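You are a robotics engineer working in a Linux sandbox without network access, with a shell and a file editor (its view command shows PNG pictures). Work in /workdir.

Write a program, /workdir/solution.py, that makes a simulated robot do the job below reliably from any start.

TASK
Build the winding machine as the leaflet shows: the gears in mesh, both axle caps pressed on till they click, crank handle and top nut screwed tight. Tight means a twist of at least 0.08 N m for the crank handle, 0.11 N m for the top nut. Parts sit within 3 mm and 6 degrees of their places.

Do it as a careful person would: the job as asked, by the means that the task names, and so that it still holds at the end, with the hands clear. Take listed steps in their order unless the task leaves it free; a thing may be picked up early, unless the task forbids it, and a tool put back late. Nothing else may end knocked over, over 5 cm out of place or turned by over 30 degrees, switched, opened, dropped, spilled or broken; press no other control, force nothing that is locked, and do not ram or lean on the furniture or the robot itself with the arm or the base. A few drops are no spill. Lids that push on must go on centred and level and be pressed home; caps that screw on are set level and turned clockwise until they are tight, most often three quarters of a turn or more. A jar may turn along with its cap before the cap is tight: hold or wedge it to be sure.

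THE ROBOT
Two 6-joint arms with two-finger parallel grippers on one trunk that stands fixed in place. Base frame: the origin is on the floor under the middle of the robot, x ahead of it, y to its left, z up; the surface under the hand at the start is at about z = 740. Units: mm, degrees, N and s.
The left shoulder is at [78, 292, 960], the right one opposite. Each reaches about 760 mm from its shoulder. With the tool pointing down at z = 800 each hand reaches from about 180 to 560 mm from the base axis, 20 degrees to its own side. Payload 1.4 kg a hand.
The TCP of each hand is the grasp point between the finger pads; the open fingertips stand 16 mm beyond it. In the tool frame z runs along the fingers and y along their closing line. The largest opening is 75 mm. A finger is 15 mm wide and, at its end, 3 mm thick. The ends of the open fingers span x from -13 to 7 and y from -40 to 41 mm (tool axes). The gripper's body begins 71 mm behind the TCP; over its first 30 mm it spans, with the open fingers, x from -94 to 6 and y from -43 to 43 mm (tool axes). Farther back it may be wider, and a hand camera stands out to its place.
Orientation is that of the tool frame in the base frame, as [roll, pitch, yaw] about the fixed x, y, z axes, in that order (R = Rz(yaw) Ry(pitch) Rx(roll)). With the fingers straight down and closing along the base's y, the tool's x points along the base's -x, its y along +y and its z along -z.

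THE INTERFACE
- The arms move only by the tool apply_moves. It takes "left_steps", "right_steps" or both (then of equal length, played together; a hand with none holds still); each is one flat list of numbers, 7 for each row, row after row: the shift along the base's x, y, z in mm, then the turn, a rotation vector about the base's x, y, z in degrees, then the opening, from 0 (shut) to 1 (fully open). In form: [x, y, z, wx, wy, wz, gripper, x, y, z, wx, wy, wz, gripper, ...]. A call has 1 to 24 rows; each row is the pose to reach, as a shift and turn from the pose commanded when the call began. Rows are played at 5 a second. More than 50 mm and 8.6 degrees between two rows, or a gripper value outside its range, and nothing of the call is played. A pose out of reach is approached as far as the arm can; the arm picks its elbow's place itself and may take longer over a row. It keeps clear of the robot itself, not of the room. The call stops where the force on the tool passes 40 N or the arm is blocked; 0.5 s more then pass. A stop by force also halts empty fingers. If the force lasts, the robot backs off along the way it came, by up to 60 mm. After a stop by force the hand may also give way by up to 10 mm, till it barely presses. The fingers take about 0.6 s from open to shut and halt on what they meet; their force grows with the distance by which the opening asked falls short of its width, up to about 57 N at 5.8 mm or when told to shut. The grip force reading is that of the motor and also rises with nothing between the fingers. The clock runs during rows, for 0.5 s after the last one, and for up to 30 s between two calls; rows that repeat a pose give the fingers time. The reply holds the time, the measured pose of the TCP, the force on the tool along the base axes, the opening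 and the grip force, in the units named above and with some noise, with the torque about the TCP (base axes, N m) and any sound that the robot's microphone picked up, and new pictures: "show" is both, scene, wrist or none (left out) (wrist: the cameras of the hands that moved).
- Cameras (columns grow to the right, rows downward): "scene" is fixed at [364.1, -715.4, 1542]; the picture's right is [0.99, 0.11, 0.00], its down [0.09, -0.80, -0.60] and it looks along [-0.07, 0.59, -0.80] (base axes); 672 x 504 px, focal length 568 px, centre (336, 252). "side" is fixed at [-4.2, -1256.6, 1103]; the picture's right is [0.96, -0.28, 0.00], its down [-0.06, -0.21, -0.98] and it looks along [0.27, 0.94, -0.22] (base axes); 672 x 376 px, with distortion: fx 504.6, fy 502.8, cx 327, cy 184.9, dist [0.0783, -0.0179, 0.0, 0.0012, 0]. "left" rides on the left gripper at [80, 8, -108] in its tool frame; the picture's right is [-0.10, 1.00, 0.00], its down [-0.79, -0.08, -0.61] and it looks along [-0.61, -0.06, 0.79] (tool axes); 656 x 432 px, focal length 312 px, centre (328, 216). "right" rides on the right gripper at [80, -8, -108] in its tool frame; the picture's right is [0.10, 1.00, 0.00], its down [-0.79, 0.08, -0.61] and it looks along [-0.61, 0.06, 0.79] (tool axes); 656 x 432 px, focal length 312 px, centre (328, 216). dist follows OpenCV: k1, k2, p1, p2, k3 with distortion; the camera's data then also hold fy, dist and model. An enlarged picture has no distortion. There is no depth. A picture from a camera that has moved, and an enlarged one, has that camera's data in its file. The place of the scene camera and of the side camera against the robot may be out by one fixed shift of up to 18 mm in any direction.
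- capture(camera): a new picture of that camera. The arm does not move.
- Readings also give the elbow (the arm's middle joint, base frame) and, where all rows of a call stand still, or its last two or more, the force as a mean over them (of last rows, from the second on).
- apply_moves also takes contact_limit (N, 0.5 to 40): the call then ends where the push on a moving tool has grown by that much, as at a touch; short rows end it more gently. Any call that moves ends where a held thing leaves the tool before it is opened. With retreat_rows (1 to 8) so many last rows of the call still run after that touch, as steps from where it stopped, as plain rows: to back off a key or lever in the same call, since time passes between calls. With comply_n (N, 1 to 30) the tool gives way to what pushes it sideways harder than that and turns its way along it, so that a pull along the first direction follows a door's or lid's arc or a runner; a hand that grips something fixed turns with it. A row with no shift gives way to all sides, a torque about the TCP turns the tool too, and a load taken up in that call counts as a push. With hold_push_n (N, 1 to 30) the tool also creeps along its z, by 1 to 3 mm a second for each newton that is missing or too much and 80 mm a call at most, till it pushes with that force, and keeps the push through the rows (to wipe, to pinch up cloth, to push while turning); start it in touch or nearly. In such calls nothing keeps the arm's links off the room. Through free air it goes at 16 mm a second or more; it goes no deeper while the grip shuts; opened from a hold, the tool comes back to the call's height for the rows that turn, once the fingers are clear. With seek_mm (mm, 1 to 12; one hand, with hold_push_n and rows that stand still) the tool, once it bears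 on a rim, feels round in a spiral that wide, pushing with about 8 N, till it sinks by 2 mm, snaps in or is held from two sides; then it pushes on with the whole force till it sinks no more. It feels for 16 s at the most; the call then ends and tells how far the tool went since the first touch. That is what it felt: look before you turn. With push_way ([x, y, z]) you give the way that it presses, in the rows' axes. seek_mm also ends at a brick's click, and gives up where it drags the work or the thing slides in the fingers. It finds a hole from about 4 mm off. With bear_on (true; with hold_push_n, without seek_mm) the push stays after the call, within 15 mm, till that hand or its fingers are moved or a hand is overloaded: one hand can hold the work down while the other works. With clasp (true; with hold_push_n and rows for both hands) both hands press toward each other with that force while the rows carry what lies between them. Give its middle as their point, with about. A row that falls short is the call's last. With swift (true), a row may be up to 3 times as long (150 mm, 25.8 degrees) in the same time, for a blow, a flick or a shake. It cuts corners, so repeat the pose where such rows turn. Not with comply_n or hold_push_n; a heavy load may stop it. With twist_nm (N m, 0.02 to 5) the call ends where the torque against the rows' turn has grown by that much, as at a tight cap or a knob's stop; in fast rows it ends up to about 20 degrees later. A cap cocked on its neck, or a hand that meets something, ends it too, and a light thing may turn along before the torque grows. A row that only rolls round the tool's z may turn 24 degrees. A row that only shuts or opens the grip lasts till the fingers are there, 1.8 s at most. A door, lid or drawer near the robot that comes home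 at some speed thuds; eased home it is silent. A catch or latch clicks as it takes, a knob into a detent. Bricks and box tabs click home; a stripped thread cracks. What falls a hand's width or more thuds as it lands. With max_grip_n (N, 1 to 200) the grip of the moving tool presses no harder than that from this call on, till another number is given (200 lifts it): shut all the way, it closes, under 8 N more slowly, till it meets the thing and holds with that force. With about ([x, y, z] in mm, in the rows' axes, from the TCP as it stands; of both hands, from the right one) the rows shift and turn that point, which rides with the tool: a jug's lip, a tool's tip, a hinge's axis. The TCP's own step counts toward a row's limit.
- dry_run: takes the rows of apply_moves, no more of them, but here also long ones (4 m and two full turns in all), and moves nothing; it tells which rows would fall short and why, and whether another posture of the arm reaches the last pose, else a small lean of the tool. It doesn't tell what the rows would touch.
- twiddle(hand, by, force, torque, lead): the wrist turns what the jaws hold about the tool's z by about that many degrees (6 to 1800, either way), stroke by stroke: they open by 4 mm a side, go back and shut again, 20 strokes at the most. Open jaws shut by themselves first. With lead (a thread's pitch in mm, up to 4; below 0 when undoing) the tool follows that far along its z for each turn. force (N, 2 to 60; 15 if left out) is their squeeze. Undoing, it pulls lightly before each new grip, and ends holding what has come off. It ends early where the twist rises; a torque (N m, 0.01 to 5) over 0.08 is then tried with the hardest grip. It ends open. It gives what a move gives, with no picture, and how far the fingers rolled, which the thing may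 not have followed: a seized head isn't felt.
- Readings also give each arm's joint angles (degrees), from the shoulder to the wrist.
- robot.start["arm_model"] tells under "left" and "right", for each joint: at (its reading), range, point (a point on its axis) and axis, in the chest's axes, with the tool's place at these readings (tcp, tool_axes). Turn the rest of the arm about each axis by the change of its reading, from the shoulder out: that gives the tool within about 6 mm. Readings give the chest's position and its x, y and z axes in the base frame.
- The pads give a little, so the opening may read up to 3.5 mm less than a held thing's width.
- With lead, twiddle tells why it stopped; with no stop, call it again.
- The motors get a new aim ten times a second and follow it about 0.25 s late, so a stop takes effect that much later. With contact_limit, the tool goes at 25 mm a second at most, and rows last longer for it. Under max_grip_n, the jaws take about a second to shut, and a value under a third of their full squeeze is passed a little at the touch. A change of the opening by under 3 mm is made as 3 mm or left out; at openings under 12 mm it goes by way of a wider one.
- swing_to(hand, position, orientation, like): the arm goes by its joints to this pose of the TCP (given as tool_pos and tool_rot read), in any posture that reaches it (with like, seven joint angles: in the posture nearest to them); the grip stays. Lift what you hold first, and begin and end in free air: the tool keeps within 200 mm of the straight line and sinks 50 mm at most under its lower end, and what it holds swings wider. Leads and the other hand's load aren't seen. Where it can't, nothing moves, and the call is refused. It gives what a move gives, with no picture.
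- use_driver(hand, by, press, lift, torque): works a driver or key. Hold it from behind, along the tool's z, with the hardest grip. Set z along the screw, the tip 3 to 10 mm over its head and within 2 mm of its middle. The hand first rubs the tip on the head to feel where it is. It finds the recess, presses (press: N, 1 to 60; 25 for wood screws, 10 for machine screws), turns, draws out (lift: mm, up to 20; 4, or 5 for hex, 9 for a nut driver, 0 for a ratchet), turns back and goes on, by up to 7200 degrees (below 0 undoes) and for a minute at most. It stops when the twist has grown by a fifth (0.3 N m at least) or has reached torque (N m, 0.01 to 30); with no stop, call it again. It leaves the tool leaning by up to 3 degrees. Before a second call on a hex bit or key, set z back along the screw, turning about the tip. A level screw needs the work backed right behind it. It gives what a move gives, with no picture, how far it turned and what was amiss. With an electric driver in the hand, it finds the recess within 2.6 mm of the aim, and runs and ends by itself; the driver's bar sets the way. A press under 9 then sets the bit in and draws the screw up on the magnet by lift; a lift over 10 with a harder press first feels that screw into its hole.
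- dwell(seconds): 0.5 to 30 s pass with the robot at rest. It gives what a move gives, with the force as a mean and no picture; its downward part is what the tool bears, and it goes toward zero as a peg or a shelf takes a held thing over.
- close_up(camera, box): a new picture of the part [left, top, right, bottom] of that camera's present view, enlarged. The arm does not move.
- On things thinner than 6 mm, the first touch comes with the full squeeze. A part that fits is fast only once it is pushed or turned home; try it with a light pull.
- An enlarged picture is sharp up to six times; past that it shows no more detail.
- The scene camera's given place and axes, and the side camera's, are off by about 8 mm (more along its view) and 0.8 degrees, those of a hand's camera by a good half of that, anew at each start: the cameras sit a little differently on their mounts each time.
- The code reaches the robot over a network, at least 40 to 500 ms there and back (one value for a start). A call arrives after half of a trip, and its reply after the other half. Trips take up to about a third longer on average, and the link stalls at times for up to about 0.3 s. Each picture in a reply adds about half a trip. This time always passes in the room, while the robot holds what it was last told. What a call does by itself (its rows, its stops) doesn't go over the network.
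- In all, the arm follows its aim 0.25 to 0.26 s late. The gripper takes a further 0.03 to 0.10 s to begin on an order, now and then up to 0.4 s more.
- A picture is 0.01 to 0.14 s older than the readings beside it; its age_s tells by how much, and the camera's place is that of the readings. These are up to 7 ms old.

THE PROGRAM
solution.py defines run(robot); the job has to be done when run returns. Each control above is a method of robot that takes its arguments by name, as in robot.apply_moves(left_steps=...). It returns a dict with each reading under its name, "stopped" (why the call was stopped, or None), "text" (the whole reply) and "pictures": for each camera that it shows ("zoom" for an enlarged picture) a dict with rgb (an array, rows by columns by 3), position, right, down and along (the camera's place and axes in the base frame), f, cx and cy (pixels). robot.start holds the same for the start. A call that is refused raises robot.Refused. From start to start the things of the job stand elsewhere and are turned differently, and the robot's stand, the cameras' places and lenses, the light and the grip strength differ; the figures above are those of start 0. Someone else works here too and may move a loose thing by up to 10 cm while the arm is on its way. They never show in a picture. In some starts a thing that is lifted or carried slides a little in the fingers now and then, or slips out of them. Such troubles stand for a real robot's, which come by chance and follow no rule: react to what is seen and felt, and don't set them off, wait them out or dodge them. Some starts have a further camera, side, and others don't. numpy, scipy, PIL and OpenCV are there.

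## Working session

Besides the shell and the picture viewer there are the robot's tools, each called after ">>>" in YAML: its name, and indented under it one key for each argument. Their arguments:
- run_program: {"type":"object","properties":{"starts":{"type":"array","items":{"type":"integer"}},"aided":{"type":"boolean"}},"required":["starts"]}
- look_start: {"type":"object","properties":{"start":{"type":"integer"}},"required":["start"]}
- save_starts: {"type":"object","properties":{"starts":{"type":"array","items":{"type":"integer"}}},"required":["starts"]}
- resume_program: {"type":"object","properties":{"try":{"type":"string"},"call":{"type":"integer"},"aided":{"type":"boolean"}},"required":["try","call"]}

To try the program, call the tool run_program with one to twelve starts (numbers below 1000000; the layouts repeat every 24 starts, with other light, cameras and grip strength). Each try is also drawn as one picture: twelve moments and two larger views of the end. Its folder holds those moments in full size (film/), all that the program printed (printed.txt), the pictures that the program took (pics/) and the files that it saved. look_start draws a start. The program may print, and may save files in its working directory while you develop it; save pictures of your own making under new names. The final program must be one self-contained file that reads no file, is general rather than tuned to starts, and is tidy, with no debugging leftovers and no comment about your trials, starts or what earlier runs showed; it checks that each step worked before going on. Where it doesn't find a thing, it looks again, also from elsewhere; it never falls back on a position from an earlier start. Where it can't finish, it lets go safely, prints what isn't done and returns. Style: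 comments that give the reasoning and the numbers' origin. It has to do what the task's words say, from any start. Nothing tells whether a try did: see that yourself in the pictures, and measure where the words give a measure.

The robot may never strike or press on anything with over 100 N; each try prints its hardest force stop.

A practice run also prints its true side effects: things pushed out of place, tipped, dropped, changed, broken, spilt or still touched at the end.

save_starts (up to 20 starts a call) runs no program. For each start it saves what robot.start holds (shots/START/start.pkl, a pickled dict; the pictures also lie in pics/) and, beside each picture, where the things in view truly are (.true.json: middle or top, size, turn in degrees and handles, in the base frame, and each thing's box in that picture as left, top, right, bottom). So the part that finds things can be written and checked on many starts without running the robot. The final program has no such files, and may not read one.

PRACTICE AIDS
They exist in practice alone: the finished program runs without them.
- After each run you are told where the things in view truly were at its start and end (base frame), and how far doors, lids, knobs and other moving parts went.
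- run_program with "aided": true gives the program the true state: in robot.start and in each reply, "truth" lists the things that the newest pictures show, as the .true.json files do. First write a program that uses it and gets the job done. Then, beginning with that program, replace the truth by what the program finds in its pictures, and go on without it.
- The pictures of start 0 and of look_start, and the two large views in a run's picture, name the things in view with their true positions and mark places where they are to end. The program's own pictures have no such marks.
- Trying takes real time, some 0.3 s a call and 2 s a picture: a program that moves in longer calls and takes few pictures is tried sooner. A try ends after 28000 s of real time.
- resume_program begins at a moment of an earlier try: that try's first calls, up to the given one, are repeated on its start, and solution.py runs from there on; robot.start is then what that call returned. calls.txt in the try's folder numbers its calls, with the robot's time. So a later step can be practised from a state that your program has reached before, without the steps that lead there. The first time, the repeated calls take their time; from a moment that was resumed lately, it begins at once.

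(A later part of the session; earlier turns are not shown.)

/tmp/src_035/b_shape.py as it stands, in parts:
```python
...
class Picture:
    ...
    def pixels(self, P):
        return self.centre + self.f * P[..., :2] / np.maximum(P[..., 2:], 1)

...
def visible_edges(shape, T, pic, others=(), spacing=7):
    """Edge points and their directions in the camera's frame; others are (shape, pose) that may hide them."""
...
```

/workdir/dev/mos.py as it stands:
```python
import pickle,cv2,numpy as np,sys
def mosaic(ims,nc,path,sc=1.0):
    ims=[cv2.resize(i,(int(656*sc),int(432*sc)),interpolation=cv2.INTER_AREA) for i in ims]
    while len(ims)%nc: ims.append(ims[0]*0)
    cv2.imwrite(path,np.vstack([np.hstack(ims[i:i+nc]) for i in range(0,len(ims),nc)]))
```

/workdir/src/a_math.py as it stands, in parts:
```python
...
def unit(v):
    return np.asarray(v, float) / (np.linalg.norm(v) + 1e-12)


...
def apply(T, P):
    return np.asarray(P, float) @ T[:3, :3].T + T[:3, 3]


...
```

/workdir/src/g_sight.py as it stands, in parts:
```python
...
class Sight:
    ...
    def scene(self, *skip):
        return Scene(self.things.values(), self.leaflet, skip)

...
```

```bash
cd /workdir; cat src/k_job.py src/l_run.py
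```

```text
from j_carry import *

# ---------------------------------------------------------------- the leaflet's steps

TEETH = {SPINDLE: 12, IDLER: 16, LARGE: 36}
WASHER = DECK + 2  # the gears rest on washers
HOME = 2.0  # a part seen no higher than this over its seat is home; the task allows 3 mm
TURNED = spread((2, 2, 1), 0.2)  # how far a stroke may shift what it turns


def quarters(yaw):
    return np.where(yaw % 90, np.inf, 0)


class Steps(Carry):
    def on_base(self, x, z):
        return lambda: self.base.pose @ pose([x, 0, z])

    def on_spindle(self, z):
        return lambda: self.things["spindle gear"].pose @ pose([0, 0, z])

    def meshing(self, shape, x, mate):
        """The seat that is turned so that a tooth faces a gap of the mate, which lies toward -x."""
        def place():
            yaw = heading((inv(self.base.pose) @ mate.pose)[:3, 0])
            return self.on_base(x, WASHER)() @ spin(180 - (TEETH[mate.shape] * yaw + 180) / TEETH[shape])

        def awkward(yaw):
            """The crank's insert should end up well away from the spindle and within a hand's easy reach."""
            turn = np.radians(yaw)[..., None]
            P = apply(place(), CRANK * (np.cos(turn) * [1, 0, 0] + np.sin(turn) * [0, 1, 0]))
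            stack = np.linalg.norm(P - self.on_base(TALL_X, WASHER)()[:3, 3], axis=-1)
            reach = np.hypot(P[..., 0] - 60, np.abs(P[..., 1]) - 300)
            return sum((np.maximum(excess, 0) / 15) ** 2 for excess in (145 - stack, reach - 440, 320 - P[..., 0]))

        return Seat(place, (0, 20, 50), awkward if shape is LARGE else np.zeros_like, (-1, 0, 1))

    # -- parts that slide on; the heights are those of the openings over each seat

    def put_spindle(self, arm, seat):
        there = self.bring(arm, seat, 145)
        self.enter(arm, seat, 127.5, 6.5, near=there)
        self.ease(arm, seat, 118)
        self.lower(arm, seat, 4)
        self.leave(arm, seat, 85)

    def put_gear(self, arm, seat):
        part, pitch = arm.held, 360 / TEETH[arm.held.shape]
        mate = self.things["idler gear" if part.shape is LARGE else "spindle gear"]
        self.bring(arm, seat, 52)
        self.check(arm, seat(), False)
        self.enter(arm, seat, 31.5, 6.5, pitch)
        self.ease(arm, seat, 22)
        for miss in (0, 0.3, -0.3):
            def turned():
                return seat() @ spin(miss * pitch)

            self.lower(arm, turned, 13, pitch, pace=3)
            self.look(arm, mate, spread(0.1, (0.3, 0.3, 4)))
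            arm.trim(raised(self.fitted(arm, turned(), pitch, guided=True), 12), part.local[:3, 3], 0.3, rolling=True)
            if self.lower(arm, turned, 0, pitch, pace=3) < 6:
                break
        self.leave(arm, seat, 40)

    def put_plate(self, arm, seat):
        self.bring(arm, seat, 105)
        self.check(arm, seat(), False)
        self.enter(arm, seat, 27.4, 7, 90)
        self.lower(arm, seat, 5, 90, pace=4)
        self.leave(arm, seat, 85)

    def read_recess(self, arm):
        """Shows the core's underside to the other hand's camera, to see how its square recess is turned."""
        part, other, s = arm.held, self.other(arm), SIDE[arm.hand]
        Ts = np.array([pose([x, 70 * s, 1020], rot([-50 * s, 0, 0])) @ spin(yaw) @ inv(part.local)
                       for x in (340, 300, 380) for yaw in YAWS])
        self.go(arm, Options(self.scene(), arm, Ts, arm.gap).best()[1])
        self.see(arm, part, SLID)
        self.view(other, part.pose[:3, 3], 215, 85 * s, 65)
        pic, tries = self.zoom(other, apply(part.pose, CORE.corners), 15), []
        self.measure(other, pic, part, SLID)
        local = part.local
        for yaw in range(0, 90, 8):
            part.put(local @ spin(yaw), spread(0.5, 4), arm)
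            tries.append((self.match(other, pic, part).score, part.local))
        print('recess', np.round([t[0] for t in tries], 2))
        part.local = max(tries, key=lambda t: t[0])[1]
        if not self.measure(other, pic, part):
            raise Trouble("the core's recess is not to be seen")
        self.park(other)

    def put_core(self, arm, seat):
        self.read_recess(arm)
        self.bring(arm, Seat(seat, seat.rises, quarters), 88)
        self.check(arm, seat(), False)
        self.enter(arm, seat, 71.2, 12, 90)
        self.enter(arm, seat, 11.4, 6, 90)
        self.lower(arm, seat, 0, 90, pace=3)
        self.leave(arm, seat, 45)

    def put_guide(self, arm, seat):
        self.bring(arm, seat, 35)
        self.check(arm, seat(), False)
        self.enter(arm, seat, 15, 7, 180)
        # Where the hand reaches across the spindle, it lets the guide slide the rest of the way.
        if self.scene().distance(self.fitted(arm, seat(), 180), arm.gap + OPEN) > 3:
            self.lower(arm, seat, -1, 180, pace=3)
        self.leave(arm, seat, 50)

    # -- caps

    def hover(self, arm, seat, height):
        arm.line(raised(self.fitted(arm, seat()), height), about=PAD)
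        self.check(arm, seat(), False)

    def snap(self, arm, point):
        """Presses ever harder, short of the robot's 40 N stop, and tells whether a click was heard."""
        q, arm.sounds = arm.q, []
        for newtons in (10, 18, 25, 32):
            if not arm.sounds:
                arm.push(q, point, newtons)
                print('push', newtons, arm.reply[arm.hand + '_force'], arm.sounds)
        arm.push(arm.q, point, 0)
        return bool(arm.sounds)

    def put_cap(self, arm, seat):
        part = arm.held
        self.bring(arm, seat, 35)
        self.hover(arm, seat, 18)
        self.ease(arm, seat, 8.5, guided=False)
        arm.dip(self.offset(part, seat())[2] + 1, part.local[:3, 3])
        arm.grip(0)
        if self.snap(arm, part.local[:3, 3]):
            self.fast.add(part)
        self.leave(arm, seat, 35)

    def press_cap(self, part, seat):
        """A cap that slid in the fingers before it clicked is pressed home with their shut tips."""
        tip, scene, found = np.array([1.0, 0, 15]), self.scene(part), []
        Ts = np.array([tool(apply(part.pose, [0, 0, 13.6]), yaw, lean) @ pose(-tip) for yaw in YAWS for lean in (0, 12, 24)])
        for arm in self.arms.values():
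            found.append((*Options(scene, arm, Ts, 0, (-3, 35), np.tile([0, 1, 3], 36)).best(), arm))
        _, T, arm = min(found, key=lambda f: f[0])
        if T is None:
            raise Trouble(f"no hand has room to press the {part.name}")
        T = inv(part.pose) @ T
        self.park(self.other(arm))
        self.go(arm, raised(part.pose @ T, 35))
        self.see_base(arm, part.mid)
        arm.grip(0)
        arm.line(arm.dipped(part.pose @ T, -4, tip), 7, tip)
        arm.trim(part.pose @ T, tip, 0.7)
        arm.dip(gap6(arm.pose, part.pose @ T, tip)[2] + 1.5, tip)
        clicked = self.snap(arm, tip)
        arm.rise(35)
        arm.grip(45)
        if self.height(arm, part, seat, 0, 8) < 0.5 or clicked:
            self.fast.add(part)

    # -- threads

    def lifts(self, arm):
        """A light pull: tells whether the held part comes up with it."""
        low = arm.pose[2, 3]
        arm.line(raised(arm.pose, 7), 3, free=False)
        print('rose', arm.pose[2, 3] - low)
        if arm.pose[2, 3] - low > 3.5:
            return True
        arm.line(raised(arm.pose, low - arm.pose[2, 3]), 3, free=False)
        return False

    def start_thread(self, arm, seat, height):
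        """Sets the held part on its thread and turns it until a light pull no longer lifts it."""
        part = arm.held
        for _ in range(4):
            self.hover(arm, seat, height + 9)
            goal = raised(self.fitted(arm, seat()), height)
            arm.line(arm.dipped(goal, -3, part.local[:3, 3]), 3, part.local[:3, 3])
            self.check(arm, seat(), False)
            arm.trim(raised(self.fitted(arm, seat()), height), part.local[:3, 3], 0.22)
            arm.dip(self.offset(part, seat())[2] - height + 4, part.local[:3, 3])
            self.check(arm, seat())
            start = raised(self.fitted(arm, seat()), self.offset(part, seat())[2] - 3)
            arm.turn(seat(), inv(seat()) @ start, 0, -40, free=False, relax=False)
            if not self.lifts(arm):
                self.check(arm, seat())
                self.leave(arm, seat, 35)
                return
            arm.rise(10)
            arm.turn(seat(), inv(seat()) @ arm.pose, 0, 40)
        raise Trouble(f"the {part.name} does not take its thread")

    def put_nut(self, arm, seat):
        self.bring(arm, seat, 40)
        self.start_thread(arm, seat, 10.5)

    def see_crank(self):
        """The gears may have turned since they were put on."""
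        gear = self.things["large gear"]
        for arm in sorted(self.arms.values(), key=lambda a: -gear.mid[1] * SIDE[a.hand]):
            self.park(self.other(arm))
            if self.view(arm, gear.mid, 260, -30 * SIDE[arm.hand], 0, [self.things[n] for n in ("yarn plate", "winding core")]):
                self.see(arm, self.base, SHOVED)
                gear.loosen(spread(0, (0, 0, 4)))
                pic = self.zoom(arm, apply(gear.pose, LARGE.corners))
                if self.measure(arm, pic, gear) and self.find_insert(arm, pic, gear):
                    return
        raise Trouble("the large gear's insert is not to be seen")

    def put_handle(self, arm, seat):
        self.bring(arm, seat, 40)
        self.watch(arm, apply(seat(), [0, 0, 20]), self.things["large gear"])
        self.start_thread(arm, seat, 8)

    def surround(self, part):
        """Puts an open hand at the start of the best clockwise stroke that has room; gives arm, grasp and degrees."""
        part.local = pose(part.local[:3, 3])
        scene, grip, best = self.scene(part), GRIPS[part.shape][0], (0,)
        for lean in (0, 15, -15, 25, 35, -30):
            for arm in self.arms.values():
                options = grasp_options(scene, arm, part.shape, part.pose, grip, lean, (-6, 5, 35))
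                for i, n in ((i, n) for i in range(36) for n in range(4, 17, 2)):
                    worth = n * (1 - abs(lean) / 70)
                    if worth > best[0]:
                        worth /= 1 + options.worst(i, range(-n, 1)) / 12
                    if worth > best[0]:
                        best = worth, arm, inv(part.pose) @ options.Ts[i], 10 * n
        if not best[0]:
            raise Trouble(f"no hand has room to turn the {part.name}")
        _, arm, G, span = best
        print('stroke', arm.hand, span, angle(G[:3, 2], -UP))
        self.park(self.other(arm))
        arm.grip(grip[1] + OPEN + 6)
        self.go(arm, raised(part.pose @ G, 35))
        self.see_base(arm, part.mid)
        self.see(arm, part, 9 * TURNED)
        arm.line(raised(part.pose @ G, 12), about=PAD)
        self.see(arm, part, TURNED)
        arm.line(part.pose @ G, 5, PAD)
        return arm, G, span

    def tighten_nut(self, part, seat):
        """The nut runs 6.5 turns of 1 mm. Once it is home the pads slip on it, and squeezing with 35 N they
        slip at about 0.27 N m, over twice what is asked. So it is tight when further strokes don't lower it."""
        arm, G, span = self.surround(part)
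        heights, back = [], int(np.ceil(400 / span))
        while self.turned[part] < 12 * 360:
            part.loosen(spread((0, 0, 0.8), 0))
            self.base.loosen(spread((0.5, 0.5, 0), (0, 0, 0.3)))
            self.see(arm, part, TURNED)
            heights.append(self.offset(part, seat())[2])
            print('turned', self.turned[part], f'{heights[-1]:.2f}', arm.reply[arm.hand + '_wrist_torque'])
            if (self.turned[part] > 7.5 * 360 and heights[-1] < HOME and len(heights) > back
                    and heights[-1 - back] - heights[-1] < 0.5):
                self.fast.add(part)
                break
            axis = pose(part.pose[:3, 3], self.base.pose[:3, :3])
            arm.grip(0, 35)
            arm.turn(axis, G, 0, -span, free=False)
            self.turned[part] += span
            arm.grip(arm.gap + OPEN + 2)
            arm.turn(axis, G, -span, 0)
        arm.rise(35)

    def tighten_handle(self, part, seat):
        """The handle runs about four turns. Once it is home it takes the gear along, which drags the hand
        sideways; the arm resists 10 mm of that with about 4 N, which on the crank's 38 mm is 0.15 N m.
        Turning in short steps stops the hand before it is dragged much farther."""
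        gear, planned = self.things["large gear"], None
        while part not in self.fast and self.turned[part] < 9 * 360:
            if planned is None:
                (arm, G, span), planned = self.surround(part), part.mid
            part.loosen(spread(1, 0))
            self.see(arm, part, TURNED)
            axis, out = pose(part.pose[:3, 3], self.base.pose[:3, :3]), []
            clockwise = unit(np.cross(part.mid - gear.mid, UP))
            arm.grip(0, 40)
            for end in range(20, span + 1, 20):
                arm.turn(axis, G, 20 - end, -end, free=False, relax=False)
                self.turned[part] += 20
                drag = (apply(arm.pose, PAD) - part.mid) * [1, 1, 0]
                out.append(f"{drag @ clockwise:.1f}/{np.linalg.norm(drag):.0f}:{arm.reply[arm.hand + '_wrist_torque'][2]:.2f}")
                if drag @ clockwise > 10 or np.linalg.norm(drag) > 14:
                    if self.turned[part] > 2.5 * 360:
                        self.fast.add(part)
                    break
            print('turned', self.turned[part], f'{part.local[2, 3]:.1f}', *out)
            arm.send([arm.command(arm.q)])
            arm.grip(arm.gap + OPEN + 2)
            part.local = inv(self.base.pose) @ pose(drag) @ part.pose
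            if end < span or part in self.fast or np.linalg.norm((part.mid - planned)[:2]) > 5:
                arm.rise(45)
                planned = None
            else:
                arm.turn(pose(drag) @ axis, G, -span, 0)
from k_job import *

# ---------------------------------------------------------------- the whole job, and what to do when a step fails


class Job(Steps):
    def __init__(self, robot):
        super().__init__(robot)
        self.fast, self.turned = set(), collections.Counter()
        spindle, idler, large = (self.things[name + " gear"] for name in ("spindle", "idler", "large"))
        screwing = dict(window=(0, -2, -4))
        # In the leaflet's order: part, seat, how it is put there, and how it is made fast.
        self.steps = [
            ("spindle gear", Seat(self.on_base(TALL_X, WASHER), (5, 40, 80, 145)), self.put_spindle, None),
            ("idler gear", self.meshing(IDLER, IDLER_X, spindle), self.put_gear, None),
            ("large gear", self.meshing(LARGE, LARGE_X, idler), self.put_gear, None),
            ("first cap", Seat(self.on_base(IDLER_X, DECK + 24.5), (0, 15, 35)), self.put_cap, self.press_cap),
            ("second cap", Seat(self.on_base(LARGE_X, DECK + 24.5), (0, 15, 35)), self.put_cap, self.press_cap),
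            ("yarn plate", Seat(self.on_spindle(40.3), (6, 40, 105), quarters), self.put_plate, None),
            ("winding core", Seat(self.on_spindle(56.3), (0, 40, 88), window=(-5, -2, 0, 2, 5)), self.put_core, None),
            ("top nut", Seat(self.on_base(TALL_X, DECK + 118), (5, 20, 40), **screwing), self.put_nut, self.tighten_nut),
            ("crank handle", Seat(lambda: pose(apply(large.pose, [CRANK, 0, 2]), self.base.pose[:3, :3]), (4, 20, 40),
                                  **screwing), self.put_handle, self.tighten_handle),
            ("yarn guide", Seat(self.on_base(SOCKET_X, DECK - 15), (7, 20, 35),
                                lambda yaw: np.where(yaw % 180, np.inf, 0)), self.put_guide, None)]

    def holder(self):
        return next((arm for arm in self.arms.values() if arm.held), None)

    def free_hands(self, seat):
        """Gets both hands out of whatever they touch. A part that is fast is left on, a loose one lifted off."""
        for arm in self.arms.values():
            part, arm.watching = arm.held, None
            arm.send([arm.command(arm.q)])
            if part and part.parent is not arm:
                arm.held = None
            elif part and arm.gap < 8:
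                part.hand_to(None, spread(0, 0))
                arm.held, part.known = None, False
        for arm in sorted(self.arms.values(), key=lambda a: a.held is not None):
            part = arm.held
            if part and self.engaged(part) > 0 and not self.lifts(arm):
                self.leave(arm, seat, 40)
            elif part:
                arm.rise(self.engaged(part) + 30)
            else:
                arm.grip(min(max(arm.gap, 30) + OPEN, 75))
                arm.line(backed(arm.pose, 12), 6, free=False) if arm.pose[2, 2] > -0.5 else None
                arm.rise(np.clip(ABOVE_ALL - arm.pose[2, 3], 10, 80))

    def recover(self, part, seat, regrip):
        self.free_hands(seat)
        holder = self.holder()
        if holder and not any(self.look(holder, part, doubt) for doubt in (SLID, 9 * SLID)):
            regrip = True
        arm = self.other(holder) if holder else self.arms["left" if self.base.mid[1] > 0 else "right"]
        self.find_slab(arm, self.base, *self.base.pose[:2, 3])
        if holder:
            self.park(arm)
            if regrip:
                self.set_down(holder, seat)
        elif part.parent is self.base:
            self.view(arm, part.mid, 260)
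            try:
                self.height(arm, part, seat, heading((inv(seat()) @ part.pose)[:3, 0]), self.offset(part, seat())[2] + 4)
            except Lost:
                part.hand_to(None, spread(0, 0))

    def build(self, name, seat, put, fasten):
        part = self.things[name]

        def placed():
            return part.parent is self.base and (fasten or self.offset(part, seat())[2] < HOME)

        for attempt in range(6):
            try:
                if attempt:
                    self.recover(part, seat, attempt % 2 == 0)
                if part.shape is HANDLE and not placed() and not self.holder():
                    self.see_crank()
                if not placed():
                    put(self.holder() or self.obtain(part, seat), seat)
                if fasten and part not in self.fast:
                    fasten(part, seat)
                if placed() and (not fasten or part in self.fast):
                    return
                print(f"The {name} is not home yet.")
            except (Trouble, self.robot.Refused) as trouble:
                print(f"At the {name}: {trouble}.")
        raise Trouble(f"the {name} could not be fitted")
```

```bash
cd /workdir; cat dev/rig.py; cat solution.py; cat l.sh m.py; cat /tmp/ed.py; ls
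```

```text
"""practice harness: truth seeding, logging, checkpoints"""
import sys,glob,importlib;sys.path.insert(0,'/workdir/src')
top=importlib.import_module(sorted(glob.glob('/workdir/src/?_*.py'))[-1].split('/')[-1][:-3])
globals().update({k:v for k,v in vars(top).items() if not k.startswith('__')})
import pickle,time,io,traceback,g_sight,b_shape
np.set_printoptions(precision=2,suppress=True,linewidth=190)
NAMES={'machine base':'base','gear board':'right board','machine parts board':'left board','axle cap':'first cap','axle cap2':'second cap'}
def truth(r):
    d={}
    for t in r.get('truth',[]):
        n=t['name'];n=n+'2' if NAMES.get(n,n) in d else n;d[NAMES.get(n,n)]=t
    return d
class Bot:
    def __init__(s,robot,n=0): s.r=robot;s.n=n;s.start=robot.start;s.Refused=robot.Refused;s.last=robot.start;s.truth=truth(robot.start)
    def __getattr__(s,k):
        def f(**a):
            r=getattr(s.r,k)(**a);s.n+=1
            if 'time_s' in r: s.last=r
            s.truth.update(truth(r))
            for l in r['text'].splitlines():
                if 'sound' in l or 'heard' in l or 'short' in l or 'reach' in l or 'clear' in l: print('   ##',s.n,l[:150])
            if r.get('stopped'): print('   ## stop',s.n,r['stopped'][:150])
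            return r
        return f
def draw(pic,items,others=()):
    im=pic.rgb[:,:,::-1].copy()
    for i,(sh,T) in enumerate(items):
        P,V=visible_edges(sh,T,pic,[x for j,x in enumerate(items) if j!=i and not isinstance(sh,Fingers)]+list(others),spacing=6)
        for u in pic.pixels(P): cv2.circle(im,tuple(np.rint(u*16).astype(int)),9,[(255,255,0),(255,0,255),(0,255,255),(255,128,0)][i%4],-1,cv2.LINE_AA,4)
    return im
LOG=[];VERB=[1]
_match=Sight.match;_measure=Sight.measure
def match(s,arm,pic,t,*a,**k):
    r=_match(s,arm,pic,t,*a,**k);s._m.append(r);return r
def measure(s,arm,pic,t,*a,**k):
    s._m=[];T0=t.seen_from(arm.camera)[0];c=time.process_time();ok=_measure(s,arm,pic,t,*a,**k);c=time.process_time()-c
    T=t.seen_from(arm.camera)[0];d=gap6(T,T0,t.shape.mid);n=s.robot.n
    if VERB[0]: print(f'   {n} {arm.hand[0]} {t.name[-8:]:8s} f{pic.f:.0f} sc',*[f'{m[0]:.2f}' for m in s._m],'d',np.round(d,1),f'{c:.1f}s' if ok else 'FAILED')
    cv2.imwrite(f'd{n:04d}{t.name[-4:].strip()}.jpg',draw(pic,[(t.shape,T)],s.hiders(arm,t)),[1,85])
    LOG.append(dict(n=n,name=t.name,hand=arm.hand,jpg=cv2.imencode('.jpg',pic.rgb,[1,97])[1],f=pic.f,c=pic.centre,T=T,T0=T0,cam=arm.camera.pose,gap=arm.gap,tool=inv(arm.camera.local),q=arm.q,way=arm.way,held=t.parent is arm,W=t.pose,score=max(m[0] for m in s._m),ok=ok,
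       all={o.name:o.pose for o in s.things.values() if o.known}))
    s._m=[];return ok
Sight.match=match;Sight.measure=measure;Sight._m=[]
def seed(w,n,t):
    sh=KIT[n];c=np.array(t['centre']);R=rot([0,0,t['yaw']])
    if 'board' in n: c[2]=740+sh.mid[2]
    if n=="base": c[2]=740.6+sh.mid[2]
    w.things[n].put(pose(c-R@sh.mid,R),spread((1,1,.4),(1,1,1) if t['tilt']==0 else (12,12,3)) if sh not in SLABS else spread((1,1,.2),(.05,.05,.6)))
SHAPES={k:v for k,v in vars(top).items() if isinstance(v,Shape)}
class P(pickle.Pickler):
    def persistent_id(s,o):
        if isinstance(o,Bot): return 'robot'
        if isinstance(o,Shape): return next((k for k,v in SHAPES.items() if v is o),None)
def mark(w,name=''):
    P(open(f'cp{w.robot.n}.pkl','wb')).dump({k:v for k,v in w.__dict__.items() if k!='steps'});print(f'== checkpoint {w.robot.n} {name} t={w.robot.last["time_s"]:.0f} real={time.time()-T00:.0f} cpu={time.process_time():.0f}')
def restore(cls,robot,run,n,start='*'):
    bot=Bot(robot,n)
    class U(pickle.Unpickler):
        def persistent_load(s,k): return bot if k=='robot' else SHAPES[k]
    d=U(open(glob.glob(f'/workdir/runs/{run:03d}_start{start}/cp{n}.pkl')[0],'rb')).load()
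    return revive(cls,d)
def revive(cls,d):
    w=cls.__new__(cls);w.__dict__.update(d);o=Steps.__init__;Steps.__init__=lambda s,r:None
    try: cls.__init__(w,None)
    finally: Steps.__init__=o
    w.__dict__.update(d);return w
def whole(w,first=0,last=10):
    for st in w.steps[first:last]:
        print('=====',st[0]);w.build(*st)
        try: rel(w,st[0])
        except KeyError: pass
        mark(w)
def rel(w,n):
    T=w.robot.truth;b=T['base'];t=T[n] if 'cap' not in n else min([T['first cap'],T['second cap']],key=lambda c:np.linalg.norm(w.things[n].mid-c['centre']));p=rot([0,0,-b['yaw']])@(np.array(t['centre'])-b['centre'])
    print(f'   TRUE {n}: in base',p[:2],'foot',t['foot_top_z'][0]-761,'top',t['foot_top_z'][1]-761,'yaw',wrap(t['yaw']-b['yaw']),'tilt',t['tilt'],'base',b['centre'][:2],b['yaw'],b['tilt'])
def trace(cls,*names):
    for n in names:
        def mk(f,n):
            def g(s,*a,**k):
                r=f(s,*a,**k);print(f' {s.robot.n} {n}',*[x.name if isinstance(x,Thing) else x.hand if isinstance(x,Arm) else f'{x:.1f}' for x in a if isinstance(x,(Thing,Arm,float,int))],'->',f'{r:.2f}' if isinstance(r,(float,bool,np.bool_)) else r if isinstance(r,np.ndarray) and r.ndim==1 else '');return r
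            return g
        setattr(cls,n,mk(getattr(cls,n),n))
T00=time.time()
def done(): pickle.dump(LOG,open('log.pkl','wb'))
def guarded(f):
    def run(robot):
        out=sys.stdout;sys.stdout=open('log.txt','w',buffering=1)
        try: f(robot)
        except BaseException as e:
            traceback.print_exc(file=sys.stdout);print('EXC',repr(e)[:200],[f'{x.name}:{x.lineno}' for x in traceback.extract_tb(e.__traceback__)[-5:]],file=out)
        finally: sys.stdout.flush();sys.stdout=out;done()
    return run

def layout(robot):
    from tr import things
    c=truth(robot.start)['base']['centre']
    return min(range(20),key=lambda s:np.linalg.norm(np.subtract(things(s)['machine base']['centre'],c)))
def compare(w):
    tr=w.robot.truth;out=[]
    for n,t in w.things.items():
        if not t.known: out.append(f'{n} MISSING');continue
        c=min([tr[k] for k in tr if k==n or ('cap' in k and 'cap' in n)],key=lambda c:np.linalg.norm(t.mid-c['centre']),default=None)
        if c is None: continue
        d=t.mid-c['centre'];out.append(f"{n[-7:]} {d[0]:.0f},{d[1]:.0f},{d[2]:.0f} t{angle(t.pose[:3,2],UP):.0f}/{c['tilt']}"+(f" y{wrap(heading(t.pose[:,0])-c['yaw'],360 if t.shape is LARGE else t.shape.period):.0f}" if t.shape.period else ''))
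    l=tr.get('machine leaflet')
    print('CMP',' | '.join(out),'| leaflet',w.leaflet[:2,3]-l['centre'][:2] if l and w.leaflet is not None else None)
_ov=Overview.__init__
def ov(s,pic,*a):
    _ov(s,pic,*a);im=pic.rgb[...,::-1]//2
    for k,c in dict(wood=(0,70,127),red=(0,0,127),brass=(0,127,127),green=(0,80,0),white=(127,0,127)).items(): im[s.masks[k]&s.clear]+=np.uint8(c)
    cv2.imwrite(f'd{BOT[0].n:04d}over.jpg',im)
Overview.__init__=ov
BOT=[None];_bi=Bot.__init__
def bi(s,*a): _bi(s,*a);BOT[0]=s
Bot.__init__=bi

_follow=Arm.follow
def follow(s,path,*a,**k):
    q=s.q
    try: _follow(s,path,*a,**k)
    except Stopped as e: print('FOLLOW',s.robot.n,e,'from',q,'to',path[-1],'at',s.q,s.reply[s.hand+'_joint angles'],s.pose[:3,3],s.reply[s.hand+'_force']);raise
Arm.follow=follow

_ti=Trouble.__init__
def ti(s,*a):
    _ti(s,*a);print('TROUBLE',BOT[0] and BOT[0].n,*a,[f'{x.name}:{x.lineno}' for x in traceback.extract_stack()[:-1] if 'src' in x.filename][-6:])
Trouble.__init__=ti
import sys;sys.path.insert(0,'/workdir/dev')
from rig import *
trace(Carry,'take','hand_over','set_down','clasp','find')
@guarded
def run(robot):
    w=Job(Bot(robot));s=layout(robot)
    try: w.survey()
    finally: mark(w);compare(w)
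    T=w.things;S={x[0]:x[1] for x in w.steps}
    hs=Seat(w.on_base(LARGE_X+38,WASHER+2),(4,20,40),window=(0,-2,-4))
    cap=max((T['first cap'],T['second cap']),key=lambda c:angle(c.pose[:3,2],UP))
    for part,seat in {6:[(T['crank handle'],hs),(cap,S['first cap'])],2:[(T['crank handle'],hs)],10:[(T['yarn guide'],S['yarn guide'])],17:[(T['crank handle'],hs)]}[s]:
        for k in range(3):
            try:
                if k: w.recover(part,seat,False)
                arm=w.holder() or w.obtain(part,seat);print('GOT',arm.hand,arm.gap,part.local);mark(w)
                if part.shape is GUIDE: w.put_guide(arm,seat);rel(w,'yarn guide')
                else: w.set_down(arm,seat)
                mark(w);break
            except Trouble: pass
#!/bin/bash
# compact log: l.sh RUN_START [from-pattern] [width]
d=/workdir/runs/$(printf %03d ${1%_*})_start${1#*_}
sed -n "/${2:-.}/,\$p" $d/log.txt | grep -v "sc 0.[5-9]\|^tries\|^rect\|^flips\|^insert" | grep -v '^    [ ~a-z^]*[~^]' | grep -v 'File "/workdir/dev\|r=f(s\|try: f(robot' | cut -c1-${3:-170}
import sys,glob,cv2,numpy as np;sys.path.insert(0,'/workdir/dev')
from mos import mosaic
r,s=sys.argv[1].split('_')
d=f'/workdir/runs/{int(r):03d}_start{s}'
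fs=[f for n in sys.argv[2:] for f in sorted(glob.glob(f'{d}/d{int(n):04d}*.jpg'))[-1:]]
ims=[cv2.imread(f) for f in fs];g=min(2.2,110/np.mean([i.mean() for i in ims]))
mosaic([np.clip(i*max(g,1),0,255).astype('uint8') for i in ims],min(3,len(fs)) if len(fs)!=4 else 2,'/workdir/v/m.jpg',.75 if len(fs)>4 else .9)
def sub(f,a,b):
    f='/workdir/'+(f if '/' in f else 'src/'+f);s=open(f).read();assert s.count(a)==1,(f,a,s.count(a));open(f,'w').write(s.replace(a,b))
def cut(f,a,b,new):
    """replace from the start of a up to the start of b (None: end of file)"""
    f='/workdir/'+(f if '/' in f else 'src/'+f);s=open(f).read();assert s.count(a)==1,(f,a,s.count(a));i=s.index(a);j=len(s) if b is None else s.index(b,i+1);open(f,'w').write(s[:i]+new+s[j:])
cal13.pkl
dev
kin0.py
l.sh
m.py
pics
runs
shots
solution.py
src
start0
summ.py
t.py
v
```

```bash
cd /workdir; python3 - <<'E'
import json,glob
for s in (0,3):
    d=json.load(open(glob.glob(f'shots/{s}/pics/*scene.true.json')[0]))
    for t in (d if isinstance(d,list) else d.get('things',d)):
        print({k:v for k,v in t.items() if k not in('box',)})
E
cat dev/scale.py; ls dev
```

```text
{'name': 'machine base', 'centre': [383.0, -14.0, 816.0], 'size': [290.0, 130.0, 151.0], 'yaw': 141.0, 'tilt': 0, 'foot_top_z': [740.0, 891.0]}
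{'name': 'large gear', 'centre': [473.0, -303.0, 757.0], 'size': [114.0, 114.0, 22.0], 'yaw': -100.0, 'tilt': 0, 'foot_top_z': [746.0, 768.0]}
{'name': 'idler gear', 'centre': [271.0, -224.0, 756.0], 'size': [54.0, 54.0, 22.0], 'yaw': -34.0, 'tilt': 11, 'foot_top_z': [738.0, 773.0]}
{'name': 'spindle gear', 'centre': [280.0, -297.0, 780.0], 'size': [42.0, 42.0, 68.0], 'yaw': 169.0, 'tilt': 0, 'foot_top_z': [746.0, 814.0]}
{'name': 'yarn plate', 'centre': [513.0, 318.0, 754.0], 'size': [90.0, 90.0, 16.0], 'yaw': -14.0, 'tilt': 0, 'foot_top_z': [746.0, 762.0]}
{'name': 'winding core', 'centre': [282.0, 250.0, 776.0], 'size': [39.0, 39.0, 60.0], 'yaw': -97.0, 'tilt': 0, 'foot_top_z': [746.0, 806.0]}
{'name': 'yarn guide', 'centre': [432.0, 359.0, 801.0], 'size': [14.0, 23.0, 109.0], 'yaw': 4.0, 'tilt': 0, 'foot_top_z': [747.0, 856.0]}
{'name': 'axle cap', 'centre': [273.0, -424.0, 750.0], 'size': [18.0, 18.0, 14.0], 'yaw': 75.0, 'tilt': 28, 'foot_top_z': [739.0, 761.0]}
{'name': 'axle cap', 'centre': [503.0, -392.0, 753.0], 'size': [18.0, 18.0, 14.0], 'yaw': -118.0, 'tilt': 0, 'foot_top_z': [746.0, 760.0]}
{'name': 'crank handle', 'centre': [378.0, -450.0, 753.0], 'size': [21.0, 21.0, 60.0], 'yaw': -178.0, 'tilt': 98, 'foot_top_z': [735.0, 770.0]}
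{'name': 'top nut', 'centre': [497.0, 206.0, 754.0], 'size': [26.0, 26.0, 17.0], 'yaw': -161.0, 'tilt': 0, 'foot_top_z': [746.0, 763.0]}
{'name': 'machine parts board', 'centre': [377.0, 295.0, 751.0], 'size': [220.0, 280.0, 22.0], 'yaw': -86.0, 'tilt': 0, 'foot_top_z': [740.0, 762.0]}
{'name': 'gear board', 'centre': [403.0, -327.0, 749.0], 'size': [220.0, 280.0, 18.0], 'yaw': -100.0, 'tilt': 0, 'foot_top_z': [740.0, 758.0]}
{'name': 'machine leaflet', 'centre': [687.0, -78.0, 873.0], 'size': [420.0, 193.0, 265.0], 'yaw': -89.0, 'tilt': 0, 'foot_top_z': [740.0, 1005.0]}
{'name': 'machine base', 'centre': [396.0, -107.0, 816.0], 'size': [290.0, 130.0, 151.0], 'yaw': -13.0, 'tilt': 0, 'foot_top_z': [740.0, 891.0]}
{'name': 'large gear', 'centre': [535.0, -384.0, 757.0], 'size': [114.0, 114.0, 22.0], 'yaw': -24.0, 'tilt': 0, 'foot_top_z': [746.0, 768.0]}
{'name': 'idler gear', 'centre': [380.0, -279.0, 757.0], 'size': [54.0, 54.0, 22.0], 'yaw': -85.0, 'tilt': 0, 'foot_top_z': [746.0, 768.0]}
{'name': 'spindle gear', 'centre': [282.0, -414.0, 778.0], 'size': [42.0, 42.0, 68.0], 'yaw': 37.0, 'tilt': 16, 'foot_top_z': [738.0, 819.0]}
{'name': 'yarn plate', 'centre': [475.0, 156.0, 754.0], 'size': [90.0, 90.0, 16.0], 'yaw': 141.0, 'tilt': 0, 'foot_top_z': [746.0, 762.0]}
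{'name': 'winding core', 'centre': [564.0, 333.0, 774.0], 'size': [39.0, 39.0, 60.0], 'yaw': 148.0, 'tilt': 15, 'foot_top_z': [738.0, 811.0]}
{'name': 'yarn guide', 'centre': [478.0, 292.0, 801.0], 'size': [14.0, 23.0, 109.0], 'yaw': -2.0, 'tilt': 0, 'foot_top_z': [747.0, 856.0]}
{'name': 'axle cap', 'centre': [570.0, -500.0, 747.0], 'size': [18.0, 18.0, 14.0], 'yaw': 172.0, 'tilt': 0, 'foot_top_z': [740.0, 754.0]}
{'name': 'axle cap', 'centre': [356.0, -395.0, 753.0], 'size': [18.0, 18.0, 14.0], 'yaw': 28.0, 'tilt': 0, 'foot_top_z': [746.0, 760.0]}
{'name': 'crank handle', 'centre': [525.0, -536.0, 749.0], 'size': [21.0, 21.0, 60.0], 'yaw': 115.0, 'tilt': 88, 'foot_top_z': [734.0, 765.0]}
{'name': 'top nut', 'centre': [565.0, 254.0, 752.0], 'size': [26.0, 26.0, 17.0], 'yaw': 53.0, 'tilt': 22, 'foot_top_z': [737.0, 767.0]}
{'name': 'machine parts board', 'centre': [416.0, 234.0, 751.0], 'size': [220.0, 280.0, 22.0], 'yaw': -92.0, 'tilt': 0, 'foot_top_z': [740.0, 762.0]}
{'name': 'gear board', 'centre': [433.0, -370.0, 749.0], 'size': [220.0, 280.0, 18.0], 'yaw': -91.0, 'tilt': 0, 'foot_top_z': [740.0, 758.0]}
{'name': 'machine leaflet', 'centre': [690.0, -76.0, 873.0], 'size': [420.0, 193.0, 265.0], 'yaw': -91.0, 'tilt': 0, 'foot_top_z': [740.0, 1005.0]}
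import sys,glob;sys.path.insert(0,'/workdir/dev')
from feas import *
res=collections.defaultdict(list)
for f in sum((sorted(glob.glob(f'/workdir/runs/{a}*/log.pkl')) for a in sys.argv[1:]),[]):
    tr={NAMES.get(k,k):v for k,v in things(int(f.split('start')[1].split('/')[0])%24).items()}
    for l in pickle.load(open(f,'rb')):
        n=l['name']
        if n not in KIT or not l['ok'] or l['held'] or l['score']<.6: continue
        sh=KIT[n];m=apply(l['W'],sh.mid)
        c=min([tr[k] for k in tr if k==n or ('cap' in k and 'cap' in n)],key=lambda t:np.linalg.norm(m-t['centre']))
        if np.linalg.norm((m-c['centre'])[:2])>12: continue
        pic=Picture(dict(rgb=cv2.imdecode(l['jpg'],1),f=l['f'],cx=l['c'][0]+.5,cy=l['c'][1]+.5))
        fg=Fingers();fg.gap=l['gap']
        T,sc,_,_=fit(sh,l['T'],pic,l['T'],spread(10,3),[(fg,l['tool'])],(2.5,1.5,.8,.5,.5))
        H={BASE:151,HANDLE:60,CAP:14,NUT:17,GUIDE:109,PLATE:16,CORE:60,LEFT_BOARD:22}.get(sh,sh.hi[2])
        z=apply(l['cam']@T,[0,0,H/2])[2];cz=l['cam'][2,3]
        res[n.split()[-1] if 'cap' in n or 'board' in n else n].append((np.linalg.norm(T[:3,3]),100*((cz-z)/(cz-c['centre'][2])-1)))
for n,r in res.items():
    r=np.array(r);print(f'{n:14s}',*[f'{a}-{b}: n{k.sum()} {np.median(r[k,1]):+.1f}% sd{np.std(r[k,1]):.1f} |' for a,b in ((0,190),(190,330),(330,600)) for k in [(r[:,0]>a)&(r[:,0]<=b)] if k.any()])
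__pycache__
aid.py
ba.py
ba2.py
batch.py
col.py
f1.py
feas.py
geo.py
kin.py
mos.py
mv.py
parts0.py
plot.py
rig.py
scale.py
tr.py
vis.py
```

```bash
cd /workdir; python3 - <<'E'
import sys;sys.path.insert(0,'dev')
from rig import *
L=pickle.load(open('runs/036_start10/log.pkl','rb'))
c=[l for l in L if l['name']=='yarn guide' and l['ok']]
for l in c: print(l['n'],l['hand'],round(l['f']),l['held'],round(l['score'],2),np.linalg.norm(l['T'][:3,3]).round(), (l['T'][:3,0]@unit(l['T'][:3,3])).round(2))
E
```

```text
42 left 1870 False 0.88 370.0 0.61
70 left 1060 False 0.93 297.0 0.63
74 left 663 False 0.94 219.0 0.59
77 left 638 False 0.93 204.0 0.63
79 left 592 False 0.95 191.0 0.68
86 left 588 True 0.93 191.0 0.68
88 left 601 True 0.92 191.0 0.68
99 right 1155 False 0.81 300.0 0.12
103 right 681 False 0.85 205.0 0.66
106 right 580 False 0.88 192.0 0.7
108 right 537 False 0.89 182.0 0.73
114 right 528 True 0.88 181.0 0.74
116 right 540 True 0.9 181.0 0.74
119 right 541 True 0.91 180.0 0.74
122 right 541 True 0.92 180.0 0.74
125 right 541 True 0.95 180.0 0.74
132 right 538 True 0.9 180.0 0.75
135 right 533 True 0.88 180.0 0.74
138 right 538 True 0.94 180.0 0.74
147 right 536 True 0.91 180.0 0.74
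150 right 535 True 0.92 179.0 0.75
155 right 860 False 0.87 216.0 0.61
```

```bash
cd /workdir; python3 - <<'E'
import sys;sys.path.insert(0,'dev')
from rig import *
L=pickle.load(open('runs/036_start10/log.pkl','rb'))
ims=[]
for n in (42,70,155):
    l=[l for l in L if l['name']=='yarn guide' and l['n']==n][0]
    pic=Picture(dict(rgb=cv2.imdecode(l['jpg'],1),f=l['f'],cx=l['c'][0]+.5,cy=l['c'][1]+.5))
    u=pic.pixels(apply(l['T'],[[0,0,95]]))[0];s=l['f']/apply(l['T'],[0,0,95])[2]
    k=14/s;M=np.array([[k,0,230-k*u[0]],[0,k,230-k*u[1]]])
    im=cv2.warpAffine(pic.rgb[...,::-1],M,(460,460),flags=cv2.INTER_CUBIC)
    P,V=visible_edges(GUIDE,l['T'],pic,spacing=5)
    for p in pic.pixels(P): cv2.circle(im,tuple(np.rint(M@[*p,1]).astype(int)),1,(255,255,0),-1)
    ims.append(im)
cv2.imwrite('v/m.jpg',np.hstack(ims))
E
```

```text
(no output)
```

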